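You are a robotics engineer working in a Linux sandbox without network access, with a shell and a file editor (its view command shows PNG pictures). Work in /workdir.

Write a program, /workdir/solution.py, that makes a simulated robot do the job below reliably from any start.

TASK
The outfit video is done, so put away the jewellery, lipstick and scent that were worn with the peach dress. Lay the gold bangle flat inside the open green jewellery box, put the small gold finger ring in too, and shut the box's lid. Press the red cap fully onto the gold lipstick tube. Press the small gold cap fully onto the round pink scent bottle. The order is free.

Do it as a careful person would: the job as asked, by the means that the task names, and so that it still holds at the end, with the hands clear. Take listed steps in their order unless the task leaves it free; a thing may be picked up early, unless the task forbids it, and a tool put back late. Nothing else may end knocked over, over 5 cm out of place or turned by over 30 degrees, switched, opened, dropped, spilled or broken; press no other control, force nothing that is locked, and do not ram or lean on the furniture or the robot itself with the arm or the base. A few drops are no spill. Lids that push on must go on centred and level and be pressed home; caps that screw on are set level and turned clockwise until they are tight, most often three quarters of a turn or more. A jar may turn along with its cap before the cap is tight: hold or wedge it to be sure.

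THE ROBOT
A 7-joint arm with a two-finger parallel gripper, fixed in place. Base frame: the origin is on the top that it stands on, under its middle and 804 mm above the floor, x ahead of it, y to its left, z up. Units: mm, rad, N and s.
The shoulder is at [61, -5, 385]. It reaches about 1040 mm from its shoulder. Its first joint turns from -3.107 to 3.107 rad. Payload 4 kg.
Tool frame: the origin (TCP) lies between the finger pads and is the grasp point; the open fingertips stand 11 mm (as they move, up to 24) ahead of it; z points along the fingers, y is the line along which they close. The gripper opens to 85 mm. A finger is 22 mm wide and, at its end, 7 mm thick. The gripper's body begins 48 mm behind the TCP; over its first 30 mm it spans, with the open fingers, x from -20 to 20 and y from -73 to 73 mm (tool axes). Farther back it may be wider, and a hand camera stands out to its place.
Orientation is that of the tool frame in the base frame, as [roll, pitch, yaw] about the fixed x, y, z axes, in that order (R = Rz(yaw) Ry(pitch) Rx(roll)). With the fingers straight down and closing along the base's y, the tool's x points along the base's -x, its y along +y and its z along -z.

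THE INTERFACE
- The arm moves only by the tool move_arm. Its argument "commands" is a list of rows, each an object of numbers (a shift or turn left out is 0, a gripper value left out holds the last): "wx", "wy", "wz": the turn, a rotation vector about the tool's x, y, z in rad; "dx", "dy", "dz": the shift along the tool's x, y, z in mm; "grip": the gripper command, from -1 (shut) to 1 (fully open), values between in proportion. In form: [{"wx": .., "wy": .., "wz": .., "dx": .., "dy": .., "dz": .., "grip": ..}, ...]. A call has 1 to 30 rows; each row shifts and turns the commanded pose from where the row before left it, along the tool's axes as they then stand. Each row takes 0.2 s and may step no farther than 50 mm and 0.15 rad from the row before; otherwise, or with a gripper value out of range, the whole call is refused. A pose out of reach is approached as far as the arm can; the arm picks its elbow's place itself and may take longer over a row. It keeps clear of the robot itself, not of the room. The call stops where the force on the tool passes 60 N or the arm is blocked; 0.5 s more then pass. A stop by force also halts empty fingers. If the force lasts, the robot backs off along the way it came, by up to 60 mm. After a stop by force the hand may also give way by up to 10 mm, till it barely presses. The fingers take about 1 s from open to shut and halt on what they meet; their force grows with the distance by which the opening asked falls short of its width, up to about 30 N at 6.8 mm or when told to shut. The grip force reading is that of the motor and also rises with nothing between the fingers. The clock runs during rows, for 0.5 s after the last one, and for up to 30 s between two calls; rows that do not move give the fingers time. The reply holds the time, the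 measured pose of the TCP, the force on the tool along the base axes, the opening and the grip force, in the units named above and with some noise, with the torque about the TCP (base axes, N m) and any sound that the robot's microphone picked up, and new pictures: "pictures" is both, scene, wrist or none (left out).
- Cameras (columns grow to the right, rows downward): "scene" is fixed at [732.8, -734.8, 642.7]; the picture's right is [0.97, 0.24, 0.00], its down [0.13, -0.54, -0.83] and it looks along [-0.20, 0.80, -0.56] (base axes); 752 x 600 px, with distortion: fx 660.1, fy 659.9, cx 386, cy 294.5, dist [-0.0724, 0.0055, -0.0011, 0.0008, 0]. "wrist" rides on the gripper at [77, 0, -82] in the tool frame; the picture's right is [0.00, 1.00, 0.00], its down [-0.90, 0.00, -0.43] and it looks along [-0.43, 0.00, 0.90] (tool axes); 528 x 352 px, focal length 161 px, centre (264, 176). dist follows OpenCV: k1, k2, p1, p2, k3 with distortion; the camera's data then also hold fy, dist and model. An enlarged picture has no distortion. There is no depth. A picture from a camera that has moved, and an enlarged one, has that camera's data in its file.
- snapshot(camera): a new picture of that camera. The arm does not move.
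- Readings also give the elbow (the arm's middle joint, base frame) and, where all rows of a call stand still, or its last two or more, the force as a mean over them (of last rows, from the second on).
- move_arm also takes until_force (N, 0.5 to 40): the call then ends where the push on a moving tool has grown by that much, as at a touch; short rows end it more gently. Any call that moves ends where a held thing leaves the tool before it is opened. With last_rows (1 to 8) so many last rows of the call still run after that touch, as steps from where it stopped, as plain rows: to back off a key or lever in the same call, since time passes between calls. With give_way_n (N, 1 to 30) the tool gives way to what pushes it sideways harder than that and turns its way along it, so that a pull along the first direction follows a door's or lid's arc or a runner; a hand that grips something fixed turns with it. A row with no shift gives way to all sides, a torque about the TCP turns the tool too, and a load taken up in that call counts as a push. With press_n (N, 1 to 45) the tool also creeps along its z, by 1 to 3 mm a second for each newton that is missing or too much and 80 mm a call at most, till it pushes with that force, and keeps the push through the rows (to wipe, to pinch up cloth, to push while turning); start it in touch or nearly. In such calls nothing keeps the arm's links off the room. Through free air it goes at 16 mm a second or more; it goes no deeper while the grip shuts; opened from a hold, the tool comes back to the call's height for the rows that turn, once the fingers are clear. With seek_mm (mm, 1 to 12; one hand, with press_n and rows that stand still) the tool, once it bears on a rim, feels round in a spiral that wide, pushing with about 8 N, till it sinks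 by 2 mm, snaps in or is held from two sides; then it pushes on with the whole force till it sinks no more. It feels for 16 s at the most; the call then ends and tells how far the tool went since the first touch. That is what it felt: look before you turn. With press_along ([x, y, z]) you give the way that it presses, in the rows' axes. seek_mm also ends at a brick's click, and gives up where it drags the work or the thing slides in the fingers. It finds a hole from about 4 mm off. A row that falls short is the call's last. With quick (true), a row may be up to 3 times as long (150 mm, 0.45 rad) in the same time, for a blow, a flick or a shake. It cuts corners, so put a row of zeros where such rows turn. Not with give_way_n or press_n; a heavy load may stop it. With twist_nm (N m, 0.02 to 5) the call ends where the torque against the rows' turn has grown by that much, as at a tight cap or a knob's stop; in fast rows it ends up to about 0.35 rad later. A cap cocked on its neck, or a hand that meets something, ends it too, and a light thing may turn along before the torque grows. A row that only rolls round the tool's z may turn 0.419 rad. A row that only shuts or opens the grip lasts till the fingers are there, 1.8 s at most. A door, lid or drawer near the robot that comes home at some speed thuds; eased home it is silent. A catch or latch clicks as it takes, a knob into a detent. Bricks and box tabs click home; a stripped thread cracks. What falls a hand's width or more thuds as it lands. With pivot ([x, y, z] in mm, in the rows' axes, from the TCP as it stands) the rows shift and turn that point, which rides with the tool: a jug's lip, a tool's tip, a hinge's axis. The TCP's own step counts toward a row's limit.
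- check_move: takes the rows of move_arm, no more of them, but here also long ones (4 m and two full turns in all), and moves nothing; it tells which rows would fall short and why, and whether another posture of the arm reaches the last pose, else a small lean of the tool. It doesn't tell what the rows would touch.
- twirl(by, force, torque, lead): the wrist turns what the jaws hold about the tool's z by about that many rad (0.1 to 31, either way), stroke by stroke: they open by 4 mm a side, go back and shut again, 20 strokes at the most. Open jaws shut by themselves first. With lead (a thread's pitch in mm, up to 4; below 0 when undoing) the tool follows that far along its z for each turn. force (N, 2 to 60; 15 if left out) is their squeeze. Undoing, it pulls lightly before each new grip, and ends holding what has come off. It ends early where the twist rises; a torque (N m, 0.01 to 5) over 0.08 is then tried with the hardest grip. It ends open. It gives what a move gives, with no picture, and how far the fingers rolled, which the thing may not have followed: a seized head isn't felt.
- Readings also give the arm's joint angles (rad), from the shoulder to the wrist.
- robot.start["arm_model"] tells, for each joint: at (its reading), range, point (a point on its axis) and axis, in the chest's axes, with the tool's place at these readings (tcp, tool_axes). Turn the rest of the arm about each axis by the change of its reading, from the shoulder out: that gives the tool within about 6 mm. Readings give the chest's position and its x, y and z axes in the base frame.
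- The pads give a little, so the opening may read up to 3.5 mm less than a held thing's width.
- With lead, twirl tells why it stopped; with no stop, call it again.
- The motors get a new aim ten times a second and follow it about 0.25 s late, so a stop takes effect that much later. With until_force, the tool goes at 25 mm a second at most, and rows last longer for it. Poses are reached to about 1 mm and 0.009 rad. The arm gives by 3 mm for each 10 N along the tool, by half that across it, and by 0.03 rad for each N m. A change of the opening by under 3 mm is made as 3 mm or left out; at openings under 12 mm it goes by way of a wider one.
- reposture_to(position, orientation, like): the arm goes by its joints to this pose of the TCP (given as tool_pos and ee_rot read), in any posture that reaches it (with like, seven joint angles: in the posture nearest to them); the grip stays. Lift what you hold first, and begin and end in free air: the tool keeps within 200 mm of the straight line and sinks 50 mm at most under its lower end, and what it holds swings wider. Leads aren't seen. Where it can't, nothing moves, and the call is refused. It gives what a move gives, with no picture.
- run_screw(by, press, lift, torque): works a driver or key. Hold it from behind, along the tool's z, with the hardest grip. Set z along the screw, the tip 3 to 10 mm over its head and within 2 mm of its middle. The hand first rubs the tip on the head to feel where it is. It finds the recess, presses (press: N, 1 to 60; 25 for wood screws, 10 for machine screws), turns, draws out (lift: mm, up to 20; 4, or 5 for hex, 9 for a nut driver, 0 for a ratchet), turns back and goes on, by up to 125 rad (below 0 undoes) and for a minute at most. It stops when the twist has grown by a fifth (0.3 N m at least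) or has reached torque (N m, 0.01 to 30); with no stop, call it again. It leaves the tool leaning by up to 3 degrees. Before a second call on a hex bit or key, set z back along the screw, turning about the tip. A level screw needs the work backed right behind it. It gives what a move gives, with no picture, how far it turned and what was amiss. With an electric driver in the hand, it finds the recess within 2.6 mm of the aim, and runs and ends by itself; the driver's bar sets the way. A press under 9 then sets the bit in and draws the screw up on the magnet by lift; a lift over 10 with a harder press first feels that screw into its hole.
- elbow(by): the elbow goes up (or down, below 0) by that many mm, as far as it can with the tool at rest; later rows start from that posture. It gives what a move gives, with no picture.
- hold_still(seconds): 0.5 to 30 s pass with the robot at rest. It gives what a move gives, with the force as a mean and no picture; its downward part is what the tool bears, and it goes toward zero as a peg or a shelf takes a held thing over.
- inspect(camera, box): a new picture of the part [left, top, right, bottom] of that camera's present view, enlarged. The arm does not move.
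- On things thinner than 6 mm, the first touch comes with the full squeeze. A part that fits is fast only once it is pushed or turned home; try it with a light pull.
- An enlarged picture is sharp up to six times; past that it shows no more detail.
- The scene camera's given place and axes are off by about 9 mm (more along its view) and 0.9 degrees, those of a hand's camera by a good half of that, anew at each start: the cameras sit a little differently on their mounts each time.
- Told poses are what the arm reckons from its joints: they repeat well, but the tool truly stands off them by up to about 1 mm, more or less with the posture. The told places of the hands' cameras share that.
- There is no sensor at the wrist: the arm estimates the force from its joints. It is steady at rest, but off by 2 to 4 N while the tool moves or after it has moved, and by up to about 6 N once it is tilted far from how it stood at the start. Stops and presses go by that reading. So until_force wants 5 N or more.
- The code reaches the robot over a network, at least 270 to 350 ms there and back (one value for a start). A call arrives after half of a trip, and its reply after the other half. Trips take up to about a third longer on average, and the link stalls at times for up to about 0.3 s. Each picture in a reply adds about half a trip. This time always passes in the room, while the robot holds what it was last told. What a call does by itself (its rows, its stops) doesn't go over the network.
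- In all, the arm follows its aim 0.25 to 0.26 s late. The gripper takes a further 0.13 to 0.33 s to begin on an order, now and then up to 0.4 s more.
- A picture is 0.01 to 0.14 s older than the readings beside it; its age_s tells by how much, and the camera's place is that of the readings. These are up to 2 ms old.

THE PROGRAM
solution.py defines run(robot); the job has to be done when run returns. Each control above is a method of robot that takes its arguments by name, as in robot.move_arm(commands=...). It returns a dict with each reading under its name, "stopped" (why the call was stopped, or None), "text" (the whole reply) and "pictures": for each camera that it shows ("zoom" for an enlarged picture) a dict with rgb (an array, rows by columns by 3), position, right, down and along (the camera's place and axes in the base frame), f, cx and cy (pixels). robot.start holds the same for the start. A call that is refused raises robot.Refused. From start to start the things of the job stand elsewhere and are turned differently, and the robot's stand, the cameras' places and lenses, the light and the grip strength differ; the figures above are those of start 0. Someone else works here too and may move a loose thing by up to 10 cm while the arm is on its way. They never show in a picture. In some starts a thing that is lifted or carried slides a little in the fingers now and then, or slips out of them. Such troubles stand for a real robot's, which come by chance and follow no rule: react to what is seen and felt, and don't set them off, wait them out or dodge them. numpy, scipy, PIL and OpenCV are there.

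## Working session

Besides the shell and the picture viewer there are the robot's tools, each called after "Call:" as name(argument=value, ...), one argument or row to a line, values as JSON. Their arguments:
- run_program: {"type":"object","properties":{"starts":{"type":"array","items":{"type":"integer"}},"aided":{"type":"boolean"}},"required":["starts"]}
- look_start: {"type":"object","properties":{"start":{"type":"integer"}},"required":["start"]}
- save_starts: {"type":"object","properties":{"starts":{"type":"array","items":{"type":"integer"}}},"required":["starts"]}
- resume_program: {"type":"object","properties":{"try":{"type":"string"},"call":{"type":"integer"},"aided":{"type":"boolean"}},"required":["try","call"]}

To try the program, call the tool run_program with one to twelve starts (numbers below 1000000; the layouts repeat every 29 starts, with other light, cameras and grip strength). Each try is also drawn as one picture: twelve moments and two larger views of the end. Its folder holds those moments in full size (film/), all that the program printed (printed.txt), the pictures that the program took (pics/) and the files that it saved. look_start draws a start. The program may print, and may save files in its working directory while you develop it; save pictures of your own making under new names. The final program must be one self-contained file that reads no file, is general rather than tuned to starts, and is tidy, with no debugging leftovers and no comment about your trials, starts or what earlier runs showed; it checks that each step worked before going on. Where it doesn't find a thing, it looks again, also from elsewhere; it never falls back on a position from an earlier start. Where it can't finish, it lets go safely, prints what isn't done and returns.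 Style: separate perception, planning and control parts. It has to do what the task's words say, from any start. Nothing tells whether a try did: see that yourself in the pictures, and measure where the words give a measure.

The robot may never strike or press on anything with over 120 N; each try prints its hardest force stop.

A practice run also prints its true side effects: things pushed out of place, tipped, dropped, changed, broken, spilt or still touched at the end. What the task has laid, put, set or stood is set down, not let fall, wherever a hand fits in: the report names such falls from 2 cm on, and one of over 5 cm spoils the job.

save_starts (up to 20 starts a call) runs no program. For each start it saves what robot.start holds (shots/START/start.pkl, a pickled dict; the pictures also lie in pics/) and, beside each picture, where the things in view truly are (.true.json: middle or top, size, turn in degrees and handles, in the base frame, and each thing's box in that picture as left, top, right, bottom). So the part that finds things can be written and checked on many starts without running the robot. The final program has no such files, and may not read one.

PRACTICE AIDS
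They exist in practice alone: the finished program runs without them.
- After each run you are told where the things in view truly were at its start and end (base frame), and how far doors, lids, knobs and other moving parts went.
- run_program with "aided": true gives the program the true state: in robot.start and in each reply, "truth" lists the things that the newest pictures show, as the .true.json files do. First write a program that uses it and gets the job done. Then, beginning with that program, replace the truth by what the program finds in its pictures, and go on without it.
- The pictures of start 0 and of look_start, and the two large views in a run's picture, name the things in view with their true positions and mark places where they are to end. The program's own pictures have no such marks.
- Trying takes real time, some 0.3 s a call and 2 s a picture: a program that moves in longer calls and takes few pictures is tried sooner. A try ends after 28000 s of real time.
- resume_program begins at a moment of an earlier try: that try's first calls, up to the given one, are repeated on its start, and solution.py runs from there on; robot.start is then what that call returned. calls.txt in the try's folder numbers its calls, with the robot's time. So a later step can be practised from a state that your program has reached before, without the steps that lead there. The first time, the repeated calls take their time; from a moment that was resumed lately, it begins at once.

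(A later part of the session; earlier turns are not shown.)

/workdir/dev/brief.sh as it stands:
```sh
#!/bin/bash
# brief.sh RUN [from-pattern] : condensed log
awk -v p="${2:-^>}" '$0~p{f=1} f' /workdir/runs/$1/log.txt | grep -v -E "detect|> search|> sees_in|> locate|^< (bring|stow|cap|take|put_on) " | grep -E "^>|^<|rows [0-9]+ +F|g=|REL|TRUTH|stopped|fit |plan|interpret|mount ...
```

Call:
run_program(
  starts=[122,123,124,125,126,127,128,129,130,131,132,133],
  aided=true,
)

```text
start 122: the program ran to its end; ended at 476 s after 301 calls; force stops 0; side effects: none; picture: runs/028_start122/film.png
truly, at the start (base frame, mm): bangle middle [718.0, -151.0, -1.0], turned 92.0 degrees; jewellery box top [557.0, 112.0, 2.0], turned 73.0 degrees; ring middle [614.0, -42.0, -2.0], turned -33.0 degrees; jewellery box middle [557.0, 112.0, 21.0], turned 73.0 degrees; jewellery box lid middle [577.0, 178.0, 105.0], turned to 100.0 degrees (shut 0.0, open 100.0); red lipstick middle [369.0, 27.0, 28.0], turned -138.0 degrees; rose scent bottle middle [817.0, -349.0, 31.0], turned -80.0 degrees; polish lid middle [445.0, -134.0, 11.0], turned 135.0 degrees; polish tin middle [445.0, -134.0, 4.0], turned 135.0 degrees; polish dauber middle [389.0, -64.0, 33.0], turned 135.0 degrees; shoe brush middle [336.0, -159.0, 16.0], turned 140.0 degrees; boot lace end middle [244.0, -377.0, 177.0]; boot lace end middle [189.0, -321.0, 177.0]; laced boot middle [227.0, -342.0, 114.0], turned -135.0 degrees; boot lace end middle [115.0, -240.0, 177.0]
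truly, at the end (base frame, mm): jewellery box middle [556.0, 113.0, 21.0], turned 74.0 degrees; jewellery box lid middle [555.0, 110.0, 52.0], turned to -0.0 degrees (shut 0.0, open 100.0); red lipstick middle [370.0, 26.0, 28.0], turned -138.0 degrees; rose scent bottle middle [818.0, -349.0, 31.0], turned -80.0 degrees; rose scent cap middle [818.0, -349.0, 63.0], turned 121.0 degrees; right yoke tassel cord middle [768.0, -590.0, 1.0]; second bench drawer middle [873.0, -389.0, -131.0], slid to 0.0 (shut 0.0, open 340.0); right neck tassel cord middle [735.0, -658.0, 1.0]; left neck tassel cord middle [698.0, -681.0, 1.0]; polish lid middle [445.0, -134.0, 11.0], turned 135.0 degrees; polish tin middle [445.0, -134.0, 4.0], turned 135.0 degrees; left yoke tassel cord middle [635.0, -717.0, 1.0]; shoe brush middle [336.0, -159.0, 16.0], turned 140.0 degrees; polish dauber middle [389.0, -64.0, 33.0], turned 135.0 degrees
truly, parts that move: jewellery box lid turns from 0 (shut) to 100 (open) degrees: 100 at the start, -0 to 100 on the way, -0 at the end; second bench drawer slides from 0 (shut) to 340 (open) mm: 0 at the start, 0 to 0 on the way, 0 at the end; third bench drawer slides from 0 (shut) to 340 (open) mm: -0 at the start, -0 to -0 on the way, -0 at the end; fourth bench drawer slides from 0 (shut) to 340 (open) mm: 0 at the start, 0 to 0 on the way, 0 at the end
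All done.

start 123: the program ran to its end; ended at 553 s after 336 calls; force stops 0; side effects: none; picture: runs/028_start123/film.png
truly, at the start (base frame, mm): bangle middle [547.0, 414.0, -1.0], turned 13.0 degrees; jewellery box top [298.0, 331.0, 2.0], turned 95.0 degrees; ring middle [627.0, 335.0, -2.0], turned -97.0 degrees; jewellery box middle [298.0, 331.0, 21.0], turned 95.0 degrees; jewellery box lid middle [292.0, 400.0, 105.0], turned to 100.0 degrees (shut 0.0, open 100.0); red lipstick middle [294.0, 433.0, 28.0], turned -71.0 degrees; rose scent bottle middle [860.0, 278.0, 31.0], turned -136.0 degrees; red lipstick cap middle [20.0, 320.0, 16.0], turned 180.0 degrees
truly, at the end (base frame, mm): jewellery box middle [298.0, 333.0, 21.0], turned 95.0 degrees; jewellery box lid middle [298.0, 330.0, 52.0], turned to -0.0 degrees (shut 0.0, open 100.0); red lipstick middle [295.0, 432.0, 28.0], turned -71.0 degrees; rose scent bottle middle [860.0, 278.0, 31.0], turned -136.0 degrees; rose scent cap middle [860.0, 278.0, 63.0], turned 119.0 degrees; right yoke tassel cord middle [911.0, 25.0, 1.0]; second bench drawer middle [843.0, 242.0, -131.0], slid to 0.0 (shut 0.0, open 340.0); right neck tassel cord middle [935.0, -46.0, 1.0]; left neck tassel cord middle [925.0, -88.0, 1.0]; left yoke tassel cord middle [906.0, -158.0, 1.0]
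truly, parts that move: jewellery box lid turns from 0 (shut) to 100 (open) degrees: 100 at the start, 0 to 100 on the way, -0 at the end; second bench drawer slides from 0 (shut) to 340 (open) mm: 0 at the start, 0 to 0 on the way, 0 at the end; fourth bench drawer slides from 0 (shut) to 340 (open) mm: 0 at the start, 0 to 0 on the way, 0 at the end; third bench drawer slides from 0 (shut) to 340 (open) mm: -0 at the start, -0 to -0 on the way, -0 at the end
All done.

start 124: the program ran to its end; ended at 1252 s after 782 calls; force stops 0; side effects: none; picture: runs/028_start124/film.png
truly, at the start (base frame, mm): bangle middle [470.0, 60.0, 3.0], turned 108.0 degrees; jewellery box top [703.0, -35.0, 6.0], turned -177.0 degrees; ring middle [392.0, 76.0, 2.0], turned 52.0 degrees; jewellery box middle [703.0, -35.0, 25.0], turned -177.0 degrees; jewellery box lid middle [634.0, -39.0, 109.0], turned to 100.0 degrees (shut 0.0, open 100.0); red lipstick middle [956.0, 91.0, 32.0], turned -141.0 degrees; rose scent bottle middle [304.0, 82.0, 35.0], turned -165.0 degrees; rose scent cap middle [290.0, -80.0, 11.0], turned 0.0 degrees
truly, at the end (base frame, mm): jewellery box middle [701.0, -35.0, 25.0], turned -176.0 degrees; jewellery box lid middle [705.0, -35.0, 56.0], turned to -0.0 degrees (shut 0.0, open 100.0); red lipstick middle [958.0, 91.0, 32.0], turned -142.0 degrees; rose scent bottle middle [304.0, 82.0, 35.0], turned -165.0 degrees; red lipstick cap middle [958.0, 91.0, 49.0], turned -82.0 degrees; polish dauber middle [730.0, 170.0, 37.0], turned 0.0 degrees; polish lid middle [640.0, 180.0, 15.0], turned 0.0 degrees; polish tin middle [640.0, 180.0, 8.0], turned 0.0 degrees; shoe brush middle [700.0, 275.0, 20.0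], turned 5.0 degrees
truly, parts that move: jewellery box lid turns from 0 (shut) to 100 (open) degrees: 100 at the start, -0 to 100 on the way, -0 at the end; second bench drawer slides from 0 (shut) to 340 (open) mm: 0 at the start, 0 to 0 on the way, 0 at the end; third bench drawer slides from 0 (shut) to 340 (open) mm: -0 at the start, -0 to -0 on the way, -0 at the end; fourth bench drawer slides from 0 (shut) to 340 (open) mm: 0 at the start, 0 to 0 on the way, 0 at the end
Setback: the arm stopped in row 18: the held thing left the tool; the commanded pose is now the measured one.
Setback: the arm stopped in row 4: the held thing left the tool; the commanded pose is now the measured one.
Setback: the arm stopped in row 7: the held thing left the tool; the commanded pose is now the measured one.
Setback: the hand cannot take the red cap as it lies.
Setback: the hand cannot take the red cap as it lies.
Setback: the red cap catches on the rim.
Setback: the arm stopped in row 5: the held thing left the tool; the commanded pose is now the measured one.
All done.

start 125: the program ran to its end; ended at 473 s after 295 calls; force stops 0; side effects: none; picture: runs/028_start125/film.png
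truly, at the start (base frame, mm): bangle middle [769.0, -199.0, -1.0], turned 12.0 degrees; jewellery box top [532.0, 37.0, 2.0], turned 126.0 degrees; ring middle [590.0, -97.0, -2.0], turned -110.0 degrees; jewellery box middle [532.0, 37.0, 21.0], turned 126.0 degrees; jewellery box lid middle [491.0, 93.0, 105.0], turned to 100.0 degrees (shut 0.0, open 100.0); red lipstick middle [373.0, -70.0, 28.0], turned 62.0 degrees; rose scent bottle middle [822.0, -393.0, 31.0], turned -135.0 degrees; polish lid middle [445.0, -205.0, 11.0], turned 135.0 degrees; polish tin middle [445.0, -205.0, 4.0], turned 135.0 degrees; polish dauber middle [389.0, -134.0, 33.0], turned 135.0 degrees; shoe brush middle [336.0, -230.0, 16.0], turned 140.0 degrees; boot lace end middle [189.0, -392.0, 177.0]; boot lace end middle [170.0, -366.0, 177.0]; boot lace end middle [115.0, -311.0, 177.0]; laced boot middle [227.0, -413.0, 114.0], turned -135.0 degrees; laced boot middle [149.0, -328.0, 114.0], turned -135.0 degrees
truly, at the end (base frame, mm): jewellery box middle [532.0, 40.0, 21.0], turned 126.0 degrees; jewellery box lid middle [534.0, 37.0, 52.0], turned to -0.0 degrees (shut 0.0, open 100.0); red lipstick middle [373.0, -70.0, 28.0], turned 62.0 degrees; rose scent bottle middle [821.0, -392.0, 31.0], turned -134.0 degrees; rose scent cap middle [821.0, -392.0, 63.0], turned 121.0 degrees; right yoke tassel cord middle [768.0, -661.0, 1.0]; second bench drawer middle [873.0, -460.0, -131.0], slid to 0.0 (shut 0.0, open 340.0); polish lid middle [445.0, -205.0, 11.0], turned 135.0 degrees; polish tin middle [445.0, -205.0, 4.0], turned 135.0 degrees; right neck tassel cord middle [735.0, -729.0, 1.0]; left neck tassel cord middle [698.0, -751.0, 1.0]; left yoke tassel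 cord middle [635.0, -787.0, 1.0]; polish dauber middle [389.0, -134.0, 33.0], turned 135.0 degrees; shoe brush middle [336.0, -230.0, 16.0], turned 140.0 degrees; third bench drawer middle [516.0, -103.0, -131.0], slid to -0.0 (shut 0.0, open 340.0)
truly, parts that move: jewellery box lid turns from 0 (shut) to 100 (open) degrees: 100 at the start, -0 to 100 on the way, -0 at the end; second bench drawer slides from 0 (shut) to 340 (open) mm: 0 at the start, 0 to 0 on the way, 0 at the end; third bench drawer slides from 0 (shut) to 340 (open) mm: -0 at the start, -0 to -0 on the way, -0 at the end; fourth bench drawer slides from 0 (shut) to 340 (open) mm: 0 at the start, 0 to 0 on the way, 0 at the end
All done.

start 126: the program ran to its end; ended at 498 s after 305 calls; force stops 0; side effects: none; picture: runs/028_start126/film.png
truly, at the start (base frame, mm): bangle middle [746.0, -155.0, -1.0], turned 166.0 degrees; jewellery box top [529.0, 14.0, 2.0], turned 99.0 degrees; ring middle [581.0, -110.0, -2.0], turned -14.0 degrees; jewellery box middle [529.0, 14.0, 21.0], turned 99.0 degrees; jewellery box lid middle [518.0, 83.0, 105.0], turned to 100.0 degrees (shut 0.0, open 100.0); red lipstick middle [307.0, 119.0, 28.0], turned 126.0 degrees; rose scent bottle middle [895.0, -310.0, 31.0], turned -161.0 degrees; red lipstick cap middle [382.0, 212.0, 16.0], turned 135.0 degrees; polish dauber middle [424.0, -99.0, 33.0], turned 135.0 degrees; polish lid middle [481.0, -170.0, 11.0], turned 135.0 degrees; polish tin middle [481.0, -170.0, 4.0], turned 135.0 degrees; shoe brush middle [371.0, -194.0, 16.0], turned 140.0 degrees
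truly, at the end (base frame, mm): jewellery box middle [529.0, 16.0, 21.0], turned 99.0 degrees; jewellery box lid middle [530.0, 12.0, 52.0], turned to -0.0 degrees (shut 0.0, open 100.0); red lipstick middle [307.0, 119.0, 28.0], turned 127.0 degrees; rose scent bottle middle [895.0, -309.0, 31.0], turned -162.0 degrees; rose scent cap middle [895.0, -309.0, 63.0], turned 150.0 degrees; right yoke tassel cord middle [804.0, -626.0, 1.0]; polish lid middle [481.0, -170.0, 11.0], turned 135.0 degrees; polish tin middle [481.0, -170.0, 4.0], turned 135.0 degrees; right neck tassel cord middle [770.0, -694.0, 1.0]; left neck tassel cord middle [734.0, -716.0, 1.0]
truly, parts that move: jewellery box lid turns from 0 (shut) to 100 (open) degrees: 100 at the start, -0 to 100 on the way, -0 at the end
All done.

start 127: the program ran to its end; ended at 518 s after 327 calls; force stops 0; side effects: none; picture: runs/028_start127/film.png
truly, at the start (base frame, mm): bangle middle [718.0, -18.0, -1.0], turned -142.0 degrees; jewellery box top [404.0, 143.0, 2.0], turned -141.0 degrees; ring middle [713.0, -171.0, -2.0], turned -26.0 degrees; jewellery box middle [404.0, 143.0, 21.0], turned -141.0 degrees; jewellery box lid middle [351.0, 99.0, 105.0], turned to 100.0 degrees (shut 0.0, open 100.0); red lipstick middle [368.0, 347.0, 28.0], turned -170.0 degrees; rose scent bottle middle [800.0, -153.0, 31.0], turned -14.0 degrees; red lipstick cap middle [346.0, 247.0, 16.0], turned 135.0 degrees; fourth bench drawer middle [159.0, 325.0, -131.0], slid to 0.0 (shut 0.0, open 340.0)
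truly, at the end (base frame, mm): jewellery box middle [402.0, 140.0, 21.0], turned -141.0 degrees; jewellery box lid middle [405.0, 143.0, 52.0], turned to -0.0 degrees (shut 0.0, open 100.0); red lipstick middle [368.0, 347.0, 28.0], turned -170.0 degrees; rose scent bottle middle [800.0, -153.0, 31.0], turned -14.0 degrees; polish lid middle [445.0, -134.0, 11.0], turned 135.0 degrees; polish dauber middle [389.0, -64.0, 33.0], turned 135.0 degrees; polish tin middle [445.0, -134.0, 4.0], turned 135.0 degrees; shoe brush middle [336.0, -159.0, 16.0], turned 140.0 degrees; rose scent cap middle [800.0, -153.0, 63.0], turned 105.0 degrees; boot lace end middle [244.0, -377.0, 177.0]
truly, parts that move: jewellery box lid turns from 0 (shut) to 100 (open) degrees: 100 at the start, -0 to 100 on the way, -0 at the end; fourth bench drawer slides from 0 (shut) to 340 (open) mm: 0 at the start, 0 to 0 on the way, 0 at the end; third bench drawer slides from 0 (shut) to 340 (open) mm: -0 at the start, -0 to -0 on the way, -0 at the end; second bench drawer slides from 0 (shut) to 340 (open) mm: 0 at the start, 0 to 0 on the way, 0 at the end
Setback: the arm stopped in row 11: the held thing left the tool; the commanded pose is now the measured one.
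All done.

start 128: the program ran to its end; ended at 521 s after 298 calls; force stops 0; side effects: none; picture: runs/028_start128/film.png
truly, at the start (base frame, mm): bangle middle [672.0, 397.0, 3.0], turned -95.0 degrees; jewellery box top [371.0, 370.0, 6.0], turned -35.0 degrees; ring middle [648.0, 216.0, 2.0], turned -66.0 degrees; jewellery box middle [371.0, 370.0, 25.0], turned -35.0 degrees; jewellery box lid middle [428.0, 330.0, 109.0], turned to 100.0 degrees (shut 0.0, open 100.0); red lipstick middle [189.0, 213.0, 32.0], turned 59.0 degrees; rose scent bottle middle [920.0, 421.0, 35.0], turned -178.0 degrees; boot lace end middle [439.0, -194.0, 181.0]; boot lace end middle [361.0, -194.0, 181.0]; polish lid middle [410.0, 120.0, 15.0], turned 180.0 degrees; boot lace end middle [329.0, -189.0, 181.0]; polish tin middle [410.0, 120.0, 8.0], turned 180.0 degrees; shoe brush middle [350.0, 25.0, 20.0], turned -175.0 degrees; laced boot middle [403.0, -181.0, 118.0], turned -90.0 degrees; polish dauber middle [320.0, 130.0, 37.0], turned 180.0 degrees; boot lace end middle [251.0, -189.0, 181.0]
truly, at the end (base frame, mm): jewellery box middle [373.0, 369.0, 25.0], turned -36.0 degrees; jewellery box lid middle [370.0, 371.0, 56.0], turned to -0.0 degrees (shut 0.0, open 100.0); red lipstick middle [189.0, 212.0, 32.0], turned 59.0 degrees; rose scent bottle middle [921.0, 420.0, 35.0], turned -178.0 degrees; rose scent cap middle [921.0, 420.0, 67.0], turned -135.0 degrees; second bench drawer middle [892.0, 242.0, -127.0], slid to 0.0 (shut 0.0, open 340.0); right yoke tassel cord middle [961.0, 26.0, 5.0]; right neck tassel cord middle [985.0, -46.0, 5.0]
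truly, parts that move: jewellery box lid turns from 0 (shut) to 100 (open) degrees: 100 at the start, 0 to 100 on the way, -0 at the end; second bench drawer slides from 0 (shut) to 340 (open) mm: 0 at the start, 0 to 0 on the way, 0 at the end; third bench drawer slides from 0 (shut) to 340 (open) mm: -0 at the start, -0 to -0 on the way, -0 at the end; fourth bench drawer slides from 0 (shut) to 340 (open) mm: 0 at the start, 0 to 0 on the way, 0 at the end
All done.

start 129: the program ran to its end; ended at 462 s after 307 calls; force stops 0; side effects: none; picture: runs/028_start129/film.png
truly, at the start (base frame, mm): bangle middle [607.0, -169.0, -1.0], turned -139.0 degrees; jewellery box top [583.0, 7.0, 2.0], turned 169.0 degrees; ring middle [770.0, -114.0, -2.0], turned 45.0 degrees; jewellery box middle [583.0, 7.0, 21.0], turned 169.0 degrees; jewellery box lid middle [515.0, 21.0, 105.0], turned to 100.0 degrees (shut 0.0, open 100.0); red lipstick middle [238.0, 326.0, 28.0], turned -35.0 degrees; rose scent bottle middle [847.0, -379.0, 31.0], turned -153.0 degrees; polish dauber middle [354.0, -99.0, 33.0], turned 135.0 degrees; polish lid middle [410.0, -170.0, 11.0], turned 135.0 degrees; polish tin middle [410.0, -170.0, 4.0], turned 135.0 degrees; shoe brush middle [301.0, -194.0, 16.0], turned 140.0 degrees; red lipstick cap middle [311.0, 212.0, 16.0], turned 135.0 degrees
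truly, at the end (base frame, mm): jewellery box middle [587.0, 6.0, 21.0], turned 168.0 degrees; jewellery box lid middle [591.0, 5.0, 52.0], turned to -0.0 degrees (shut 0.0, open 100.0); rose scent bottle middle [848.0, -379.0, 31.0], turned -154.0 degrees; rose scent cap middle [848.0, -379.0, 63.0], turned 90.0 degrees; right yoke tassel cord middle [733.0, -626.0, 1.0]; right neck tassel cord middle [700.0, -694.0, 1.0]; left neck tassel cord middle [663.0, -716.0, 1.0]; polish lid middle [410.0, -170.0, 11.0], turned 135.0 degrees; polish tin middle [410.0, -170.0, 4.0], turned 135.0 degrees; left yoke tassel cord middle [599.0, -752.0, 1.0]
truly, parts that move: jewellery box lid turns from 0 (shut) to 100 (open) degrees: 100 at the start, -0 to 100 on the way, -0 at the end; fourth bench drawer slides from 0 (shut) to 340 (open) mm: 0 at the start, 0 to 0 on the way, 0 at the end; third bench drawer slides from 0 (shut) to 340 (open) mm: -0 at the start, -0 to -0 on the way, -0 at the end
Setback: the ring slipped out.
All done.

start 130: the program ran to its end; ended at 496 s after 294 calls; force stops 0; side effects: none; picture: runs/028_start130/film.png
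truly, at the start (base frame, mm): bangle middle [800.0, -308.0, -1.0], turned -71.0 degrees; jewellery box top [616.0, -91.0, 2.0], turned -126.0 degrees; ring middle [619.0, -317.0, -2.0], turned 123.0 degrees; jewellery box middle [616.0, -91.0, 21.0], turned -126.0 degrees; jewellery box lid middle [576.0, -148.0, 105.0], turned to 100.0 degrees (shut 0.0, open 100.0); red lipstick middle [150.0, 332.0, 28.0], turned -72.0 degrees; rose scent bottle middle [659.0, -253.0, 31.0], turned 48.0 degrees; polish lid middle [339.0, -170.0, 11.0], turned 135.0 degrees; polish tin middle [339.0, -170.0, 4.0], turned 135.0 degrees; polish dauber middle [283.0, -99.0, 33.0], turned 135.0 degrees; shoe brush middle [230.0, -194.0, 16.0], turned 140.0 degrees; boot lace end middle [138.0, -412.0, 177.0]
truly, at the end (base frame, mm): jewellery box middle [615.0, -94.0, 21.0], turned -125.0 degrees; jewellery box lid middle [617.0, -91.0, 52.0], turned to -0.0 degrees (shut 0.0, open 100.0); red lipstick middle [151.0, 332.0, 28.0], turned -72.0 degrees; rose scent bottle middle [659.0, -253.0, 31.0], turned 49.0 degrees; rose scent cap middle [659.0, -253.0, 63.0], turned 150.0 degrees; polish lid middle [339.0, -170.0, 11.0], turned 135.0 degrees; polish tin middle [339.0, -170.0, 4.0], turned 135.0 degrees; polish dauber middle [283.0, -99.0, 33.0], turned 135.0 degrees; third bench drawer middle [410.0, -67.0, -131.0], slid to -0.0 (shut 0.0, open 340.0); second bench drawer middle [767.0, -424.0, -131.0], slid to 0.0 (shut 0.0, open 340.0); shoe brush middle [230.0, -194.0, 16.0], turned 140.0 degrees; right yoke tassel cord middle [662.0, -626.0, 1.0]
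truly, parts that move: jewellery box lid turns from 0 (shut) to 100 (open) degrees: 100 at the start, -0 to 100 on the way, -0 at the end; fourth bench drawer slides from 0 (shut) to 340 (open) mm: 0 at the start, 0 to 0 on the way, 0 at the end; second bench drawer slides from 0 (shut) to 340 (open) mm: 0 at the start, 0 to 0 on the way, 0 at the end; third bench drawer slides from 0 (shut) to 340 (open) mm: -0 at the start, -0 to -0 on the way, -0 at the end
All done.

start 131: the program ran to its end; ended at 529 s after 301 calls; force stops 0; side effects: none; picture: runs/028_start131/film.png
truly, at the start (base frame, mm): bangle middle [479.0, -89.0, 3.0], turned 107.0 degrees; jewellery box top [661.0, 49.0, 6.0], turned -108.0 degrees; ring middle [616.0, -69.0, 2.0], turned -79.0 degrees; jewellery box middle [661.0, 49.0, 25.0], turned -108.0 degrees; jewellery box lid middle [640.0, -17.0, 109.0], turned to 100.0 degrees (shut 0.0, open 100.0); red lipstick middle [828.0, 30.0, 32.0], turned 166.0 degrees; rose scent bottle middle [468.0, 3.0, 35.0], turned 6.0 degrees; polish lid middle [640.0, 180.0, 15.0], turned 0.0 degrees; polish tin middle [640.0, 180.0, 8.0], turned 0.0 degrees; boot lace end middle [611.0, 494.0, 181.0]; rose scent cap middle [290.0, -80.0, 11.0], turned 0.0 degrees
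truly, at the end (base frame, mm): jewellery box middle [661.0, 47.0, 25.0], turned -108.0 degrees; jewellery box lid middle [662.0, 50.0, 56.0], turned to -0.0 degrees (shut 0.0, open 100.0); red lipstick middle [829.0, 30.0, 32.0], turned 166.0 degrees; rose scent bottle middle [468.0, 3.0, 35.0], turned 6.0 degrees; rose scent cap middle [468.0, 3.0, 67.0], turned -47.0 degrees; polish lid middle [640.0, 180.0, 15.0], turned 0.0 degrees; polish tin middle [640.0, 180.0, 8.0], turned 0.0 degrees; third bench drawer middle [663.0, 58.0, -127.0], slid to -0.0 (shut 0.0, open 340.0); polish dauber middle [730.0, 170.0, 37.0], turned 0.0 degrees; second bench drawer middle [158.0, 58.0, -127.0], slid to 0.0 (shut 0.0, open 340.0); red lipstick cap middle [829.0, 30.0, 49.0], turned 60.0 degrees; shoe brush middle [700.0, 275.0, 20.0], turned 5.0 degrees
truly, parts that move: jewellery box lid turns from 0 (shut) to 100 (open) degrees: 100 at the start, -0 to 100 on the way, -0 at the end; third bench drawer slides from 0 (shut) to 340 (open) mm: -0 at the start, -0 to -0 on the way, -0 at the end; second bench drawer slides from 0 (shut) to 340 (open) mm: 0 at the start, 0 to 0 on the way, 0 at the end; fourth bench drawer slides from 0 (shut) to 340 (open) mm: 0 at the start, 0 to 0 on the way, 0 at the end
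All done.

start 132: the program ran to its end; ended at 495 s after 294 calls; force stops 0; side effects: none; picture: runs/028_start132/film.png
truly, at the start (base frame, mm): bangle middle [612.0, -212.0, -1.0], turned -43.0 degrees; jewellery box top [400.0, -10.0, 2.0], turned -49.0 degrees; ring middle [595.0, -71.0, -2.0], turned 77.0 degrees; jewellery box middle [400.0, -10.0, 21.0], turned -49.0 degrees; jewellery box lid middle [446.0, -62.0, 105.0], turned to 100.0 degrees (shut 0.0, open 100.0); red lipstick middle [301.0, 98.0, 28.0], turned -5.0 degrees; rose scent bottle middle [687.0, -342.0, 31.0], turned -99.0 degrees; boot lace end middle [138.0, -412.0, 177.0]; boot lace end middle [83.0, -357.0, 177.0]; polish lid middle [339.0, -170.0, 11.0], turned 135.0 degrees; boot lace end middle [64.0, -331.0, 177.0]; shoe brush middle [230.0, -194.0, 16.0], turned 140.0 degrees; polish dauber middle [283.0, -99.0, 33.0], turned 135.0 degrees; laced boot middle [121.0, -377.0, 114.0], turned -135.0 degrees; boot lace end middle [9.0, -275.0, 177.0]; laced boot middle [43.0, -292.0, 114.0], turned -135.0 degrees
truly, at the end (base frame, mm): jewellery box middle [401.0, -13.0, 21.0], turned -49.0 degrees; jewellery box lid middle [399.0, -10.0, 52.0], turned to -0.0 degrees (shut 0.0, open 100.0); red lipstick middle [300.0, 98.0, 28.0], turned -5.0 degrees; rose scent bottle middle [687.0, -342.0, 31.0], turned -99.0 degrees; rose scent cap middle [687.0, -342.0, 63.0], turned 121.0 degrees; right yoke tassel cord middle [662.0, -626.0, 1.0]; second bench drawer middle [767.0, -424.0, -131.0], slid to 0.0 (shut 0.0, open 340.0); polish lid middle [339.0, -170.0, 11.0], turned 135.0 degrees; polish tin middle [339.0, -170.0, 4.0], turned 135.0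 degrees; right neck tassel cord middle [629.0, -694.0, 1.0]; left neck tassel cord middle [592.0, -716.0, 1.0]; polish dauber middle [283.0, -99.0, 33.0], turned 135.0 degrees; shoe brush middle [230.0, -194.0, 16.0], turned 140.0 degrees; third bench drawer middle [410.0, -67.0, -131.0], slid to -0.0 (shut 0.0, open 340.0); left yoke tassel cord middle [529.0, -752.0, 1.0]
truly, parts that move: jewellery box lid turns from 0 (shut) to 100 (open) degrees: 100 at the start, -0 to 100 on the way, -0 at the end; second bench drawer slides from 0 (shut) to 340 (open) mm: 0 at the start, 0 to 0 on the way, 0 at the end; third bench drawer slides from 0 (shut) to 340 (open) mm: -0 at the start, -0 to -0 on the way, -0 at the end; fourth bench drawer slides from 0 (shut) to 340 (open) mm: 0 at the start, 0 to 0 on the way, 0 at the end
All done.

start 133: the program ran to its end; ended at 510 s after 313 calls; force stops 0; side effects: none; picture: runs/028_start133/film.png
truly, at the start (base frame, mm): bangle middle [744.0, -25.0, -1.0], turned 62.0 degrees; jewellery box top [563.0, 120.0, 2.0], turned -60.0 degrees; ring middle [573.0, -255.0, -2.0], turned -23.0 degrees; jewellery box middle [563.0, 120.0, 21.0], turned -60.0 degrees; jewellery box lid middle [598.0, 60.0, 105.0], turned to 100.0 degrees (shut 0.0, open 100.0); red lipstick middle [322.0, 192.0, 28.0], turned 2.0 degrees; rose scent bottle middle [808.0, -331.0, 31.0], turned -119.0 degrees; polish dauber middle [424.0, -99.0, 33.0], turned 135.0 degrees; polish lid middle [481.0, -170.0, 11.0], turned 135.0 degrees; polish tin middle [481.0, -170.0, 4.0], turned 135.0 degrees; red lipstick cap middle [382.0, 212.0, 16.0], turned 135.0 degrees; shoe brush middle [371.0, -194.0, 16.0],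 turned 140.0 degrees; third bench drawer middle [551.0, -67.0, -131.0], slid to -0.0 (shut 0.0, open 340.0)
truly, at the end (base frame, mm): jewellery box middle [564.0, 117.0, 21.0], turned -60.0 degrees; jewellery box lid middle [562.0, 121.0, 52.0], turned to -0.0 degrees (shut 0.0, open 100.0); red lipstick middle [322.0, 191.0, 28.0], turned 2.0 degrees; rose scent bottle middle [899.0, -341.0, 31.0], turned -120.0 degrees; rose scent cap middle [899.0, -341.0, 63.0], turned 120.0 degrees; second bench drawer middle [908.0, -424.0, -131.0], slid to 0.0 (shut 0.0, open 340.0); right yoke tassel cord middle [804.0, -626.0, 1.0]; right neck tassel cord middle [770.0, -694.0, 1.0]; left neck tassel cord middle [734.0, -716.0, 1.0]; polish lid middle [481.0, -170.0, 11.0], turned 135.0 degrees; polish tin middle [481.0, -170.0, 4.0], turned 135.0 degrees; left yoke tassel cord middle [670.0, -752.0, 1.0]
truly, parts that move: jewellery box lid turns from 0 (shut) to 100 (open) degrees: 100 at the start, -0 to 100 on the way, -0 at the end; third bench drawer slides from 0 (shut) to 340 (open) mm: -0 at the start, -0 to -0 on the way, -0 at the end; second bench drawer slides from 0 (shut) to 340 (open) mm: 0 at the start, 0 to 0 on the way, 0 at the end; fourth bench drawer slides from 0 (shut) to 340 (open) mm: 0 at the start, 0 to 0 on the way, 0 at the end
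Setback: the scent bottle is not where it was.
All done.
```

```bash
cd /workdir && grep -E "ALARM|CRASH" runs/028*/log.txt | head -20; dev/brief.sh 028_start124 "cap red cap" | cut -c1-220 | head -90
```

```text
runs/028_start133/log.txt:   #247 watch scent bottle here 0.00 off 19 there 0.49 off 93 ALARM [ 901.46 -340.01   29.08]
> cap red cap #241
> seated red cap #241
> put_on red cap #241
 #245 fit red cap 1 sup 0.99 [982.55 -19.55 -0.6 ] moved [-0.37 -0.07 -0.01] ERR [ 2.55 0.45 -1. ] tilt 0
> bring red cap lipstick #245
 #249 fit lipstick 1 sup 0.90 [958.3 91.37 -1.21] moved [ 0.23 -0.12 -0.62] ERR [ 2.3 0.37 -2.41] tilt 0
 plan plan_transfer [973.42 -19.55 37.1 ] twist 0.03 tilt 45 span 707 
 plan plan_transfer [948.98 91.35 65.6 ] twist -0.14 tilt 45 span 684 
> measure lipstick #249
 #254 fit lipstick 2 sup 0.88 [957.94 91.47 0.4 ] moved [-0.14 -0.17 0.99] ERR [ 1.94 0.47 -0.8 ] tilt 0
 plan plan_transfer [973.42 -19.55 37.1 ] twist 0.03 tilt 45 span 707 
 plan plan_transfer [948.81 91.47 66.59] twist -0.14 tilt 45 span 683 
> take #254
 #255 t 453.2 rows 1 g=-0.18 [867.5, 51.4, 134.4] [-3.134, -0.52, 0.103] f [-0.1, -0.3, 1.2] w 35.1 
> measure red cap #255
 #260 fit red cap 2 sup 0.97 [981.87 -19.58 0.73] moved [-0.68 -0.26 1.32] ERR [1.87 0.42 0.33] tilt 0
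 #263 fit red cap 1 sup 1.00 [981.91 -19.36 0.65] moved [ 0.04 0.22 -0.08] ERR [1.91 0.64 0.25] tilt 0
 #264 t 465.2 rows 11 F [972.5, -19.5, 37.6] [3.141, -0.782, 0.002] f [-0.4, -0.3, 2.3] w 35.1 
 #265 t 467.0 rows 1 g=-1.00 [972.4, -19.4, 37.7] [-3.142, -0.782, -0.007] f [-0.5, -0.4, 1.4] w 19.2 
 #267 fit red cap 1 sup 0.96 [-20.56 0.48 32.22] moved [ 0. -0.5 0. ] INHAND
 #267 fit red cap 1 sup 0.98 [-19.95 0.51 32.27] moved [ 0.41 0.03 -0.15] rot [0.01 0.84 0. ] INHAND
 #268 REL red cap [-7.38 -0.32 17.81] believed [-6.73 0.48 18.34] tilt 1 
 #270 REL red cap [-144.77 -4.69 0.67] believed [-6.73 0.48 18.34] tilt 94 SLID
 #270 t 472.2 rows 7 [918.2, 58.6, 114.5] [3.14, -0.782, -0.007] f [0.5, -2.1, 1.2] w 0.0 stopped in row 7: the held thing left the tool
> withdraw #270
> cap red cap #270
> seated red cap #270
> put_on red cap #270
> stand_up red cap #270
 #271 TRUTH red lipstick cap [816.0, 64.0, 12.0] (#270) -> [815.0, 64.0, 10.0] tilt 90
 #274 interpret (array([816.79, 64.66, 8.88]), 'axis', array([ 0.95, -0.32, 0. ]), 'ERR [ 1.79 0.66 -1.12] tilt 90')
 #282 interpret (array([816.21, 64.99, 9.97]), 'axis', array([ 0.94, -0.33, 0. ]), 'ERR [ 1.21 0.99 -0.03] tilt 90')
< stand_up SETBACK the hand cannot take the red cap as it lies
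> withdraw #282
> cap red cap #284
> seated red cap #284
> put_on red cap #284
> stand_up red cap #284
 #288 interpret (array([816.76, 64.54, 8.98]), 'axis', array([-0.94, 0.33, -0. ]), 'ERR [ 1.76 0.54 -1.02] tilt 90')
 #296 interpret (array([816.07, 65.14, 9.99]), 'axis', array([ 0.94, -0.34, 0. ]), 'ERR [ 1.07 1.14 -0.01] tilt 90')
< stand_up SETBACK the hand cannot take the red cap as it lies
> withdraw #296
> cap red cap #296
> seated red cap #296
> put_on red cap #296
> stand_up red cap #296
 #301 interpret (array([816.94, 64.74, 8.96]), 'axis', array([-0.94, 0.33, -0. ]), 'ERR [ 1.94 0.74 -1.04] tilt 90')
 #309 interpret (array([816.97, 64.48, 9.56]), 'axis', array([ 0.94, -0.34, 0. ]), 'ERR [ 1.97 0.48 -0.44] tilt 90')
 plan plan_righting [810.88 66.66 27.33] twist -0.50 tilt 20 span 663 cost 12.97
 plan plan_righting [466.08 57.16 26.77] twist 0.51 tilt 20 span 322 cost 12.97
> take #309
 #310 t 579.1 rows 1 g=-0.18 [752.6, 66.1, 112.5] [-3.141, -0.18, 0.089] f [0.2, 0.3, 0.3] w 34.8 
> measure red cap #310
 #315 fit red cap 2 sup 0.98 [798.4 71.18 9.81] moved [-0.17 -0.07 0.25] rot [-0. 0. 0.1] ERR [ 1.87 0.62 -0.19] tilt 90
 #319 fit red cap 1 sup 0.88 [797.45 71.24 8.77] moved [-0.95 0.07 -1.04] ERR [ 0.92 0.69 -1.23] tilt 90
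 #320 t 593.3 rows 8 F [810.3, 65.9, 27.2] [3.142, -0.349, -0.347] f [-0.5, -1.3, 1.9] w 34.8 
 #322 t 596.1 rows 1 g=-1.00 [811.0, 66.9, 27.9] [3.141, -0.349, -0.339] f [-0.6, -1.6, 1.3] w 19.2 
 #324 fit red cap 1 sup 0.57 [-19.99 0.34 11.89] moved [ 0. -0.44 0. ] INHAND
 #324 fit red cap 1 sup 0.58 [-22.54 0.37 10.54] moved [-2.67 0.03 -1.03] rot [-0. -0.98 0. ] INHAND
 #325 REL red cap [-2.36 0.1 19.04] believed [-1.58 0.36 18.63] tilt 90 
> set_down #326
 #327 t 606.2 rows 10 F [466.7, 58.5, 27.4] [-3.14, -0.351, 0.52] f [1.2, -0.1, 2.3] w 19.2 stopped in row 9: the force on the tool changed by as much as was asked
 #329 TRUTH red lipstick cap [470.0, 60.0, 11.0] (#328) -> [468.0, 63.0, 10.0] tilt 90
 #329 t 608.6 rows 1 g=-0.36 [466.3, 58.4, 28.6] [-3.14, -0.352, 0.52] f [1.5, -0.2, 1.1] w 27.3 
 #330 TRUTH red lipstick cap [468.0, 63.0, 10.0] (#329) -> [476.0, 50.0, 10.0] tilt 90
 #334 interpret (array([478.53, 48.09, 8.98]), 'axis', array([0.87, 0.5 , 0. ]), 'ERR [ 1.53 0.09 -1.02] tilt 90')
 #340 interpret (array([478.37, 48.28, 9.55]), 'axis', array([0.87, 0.5 , 0. ]), 'ERR [ 1.37 0.28 -0.45] tilt 90')
 plan plan_righting [487.29 53.44 26.96] twist 0.29 tilt 33 span 598 cost 2.51
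 plan plan_righting [487.08 33.21 29.31] twist 2.43 tilt 57 span 618 cost 2.51
> take #340
 #341 t 626.1 rows 1 g=-0.18 [490.5, 50.3, 127.1] [-3.142, 0.351, -1.448] f [1.6, 0.3, -1.4] w 35.1 
> measure red cap #341
 #346 fit red cap 2 sup 0.98 [461.34 38.51 9.2 ] moved [-0.34 -0.12 -0.35] rot [ 0. -0. -0.13] ERR [ 1.33 0.28 -0.8 ] tilt 90
 #349 fit red cap 1 sup 0.99 [461.42 38.51 9.12] moved [ 0.08 -0. -0.08] ERR [ 1.41 0.28 -0.88] tilt 90
 #350 t 639.7 rows 8 F [487.4, 53.7, 25.9] [3.138, 0.574, 0.522] f [-2.6, 0.2, 0.7] w 35.1 
 #351 t 641.5 rows 1 g=-1.00 [487.8, 53.8, 26.6] [3.14, 0.574, 0.522] f [-2.4, 0.6, 1.9] w 19.2 
 #353 fit red cap 1 sup 1.00 [-17.71 0.39 31.08] moved [0. 0. 0.] INHAND
 #353 fit red cap 1 sup 1.00 [-17.77 0.36 30.67] moved [ 0.04 0.04 -0.25] rot [ 0.11 -0.58 0.18] INHAND
 #354 REL red cap [-0.83 0.26 20.54] believed [-1.22 0.43 20.48] tilt 90 
> set_down #356
 #357 t 656.0 rows 10 F [487.5, 33.1, 31.3] [-3.142, -1.0, 2.098] f [1.5, 2.7, -0.2] w 19.2 stopped in row 9: the force on the tool changed by as much as was asked
 #359 t 658.4 rows 1 g=-0.36 [487.1, 33.6, 32.5] [-3.14, -0.992, 2.096] f [1.0, 2.1, -1.7] w 27.3 
 #365 interpret (array([479.87, 47.51, 18.97]), 'axis', array([0., 0., 1.]), 'ERR [ 1.87 -0.49 -1.03] tilt 0')
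 #371 interpret (array([479.5 , 47.58, 19.68]), 'axis', array([0., 0., 1.]), 'ERR [ 1.5 -0.42 -0.32] tilt 0')
> bring red cap lipstick #371
 #376 fit lipstick 1 sup 0.90 [958.5 91.32 -1.4 ] moved [ 0.27 -0.04 -0.81] ERR [ 2.5 0.32 -2.6 ] tilt 0
 plan plan_transfer [483.93 39.91 38.47] twist 2.34 tilt 40 span 551 
 plan plan_transfer [949.69 89.01 66.3 ] twist 0.21 tilt 40 span 703 
> measure lipstick #376
 #381 fit lipstick 2 sup 0.88 [957.9 91.43 0.1 ] moved [-0.31 -0.16 0.69] ERR [ 1.9 0.43 -1.1 ] tilt 0
```

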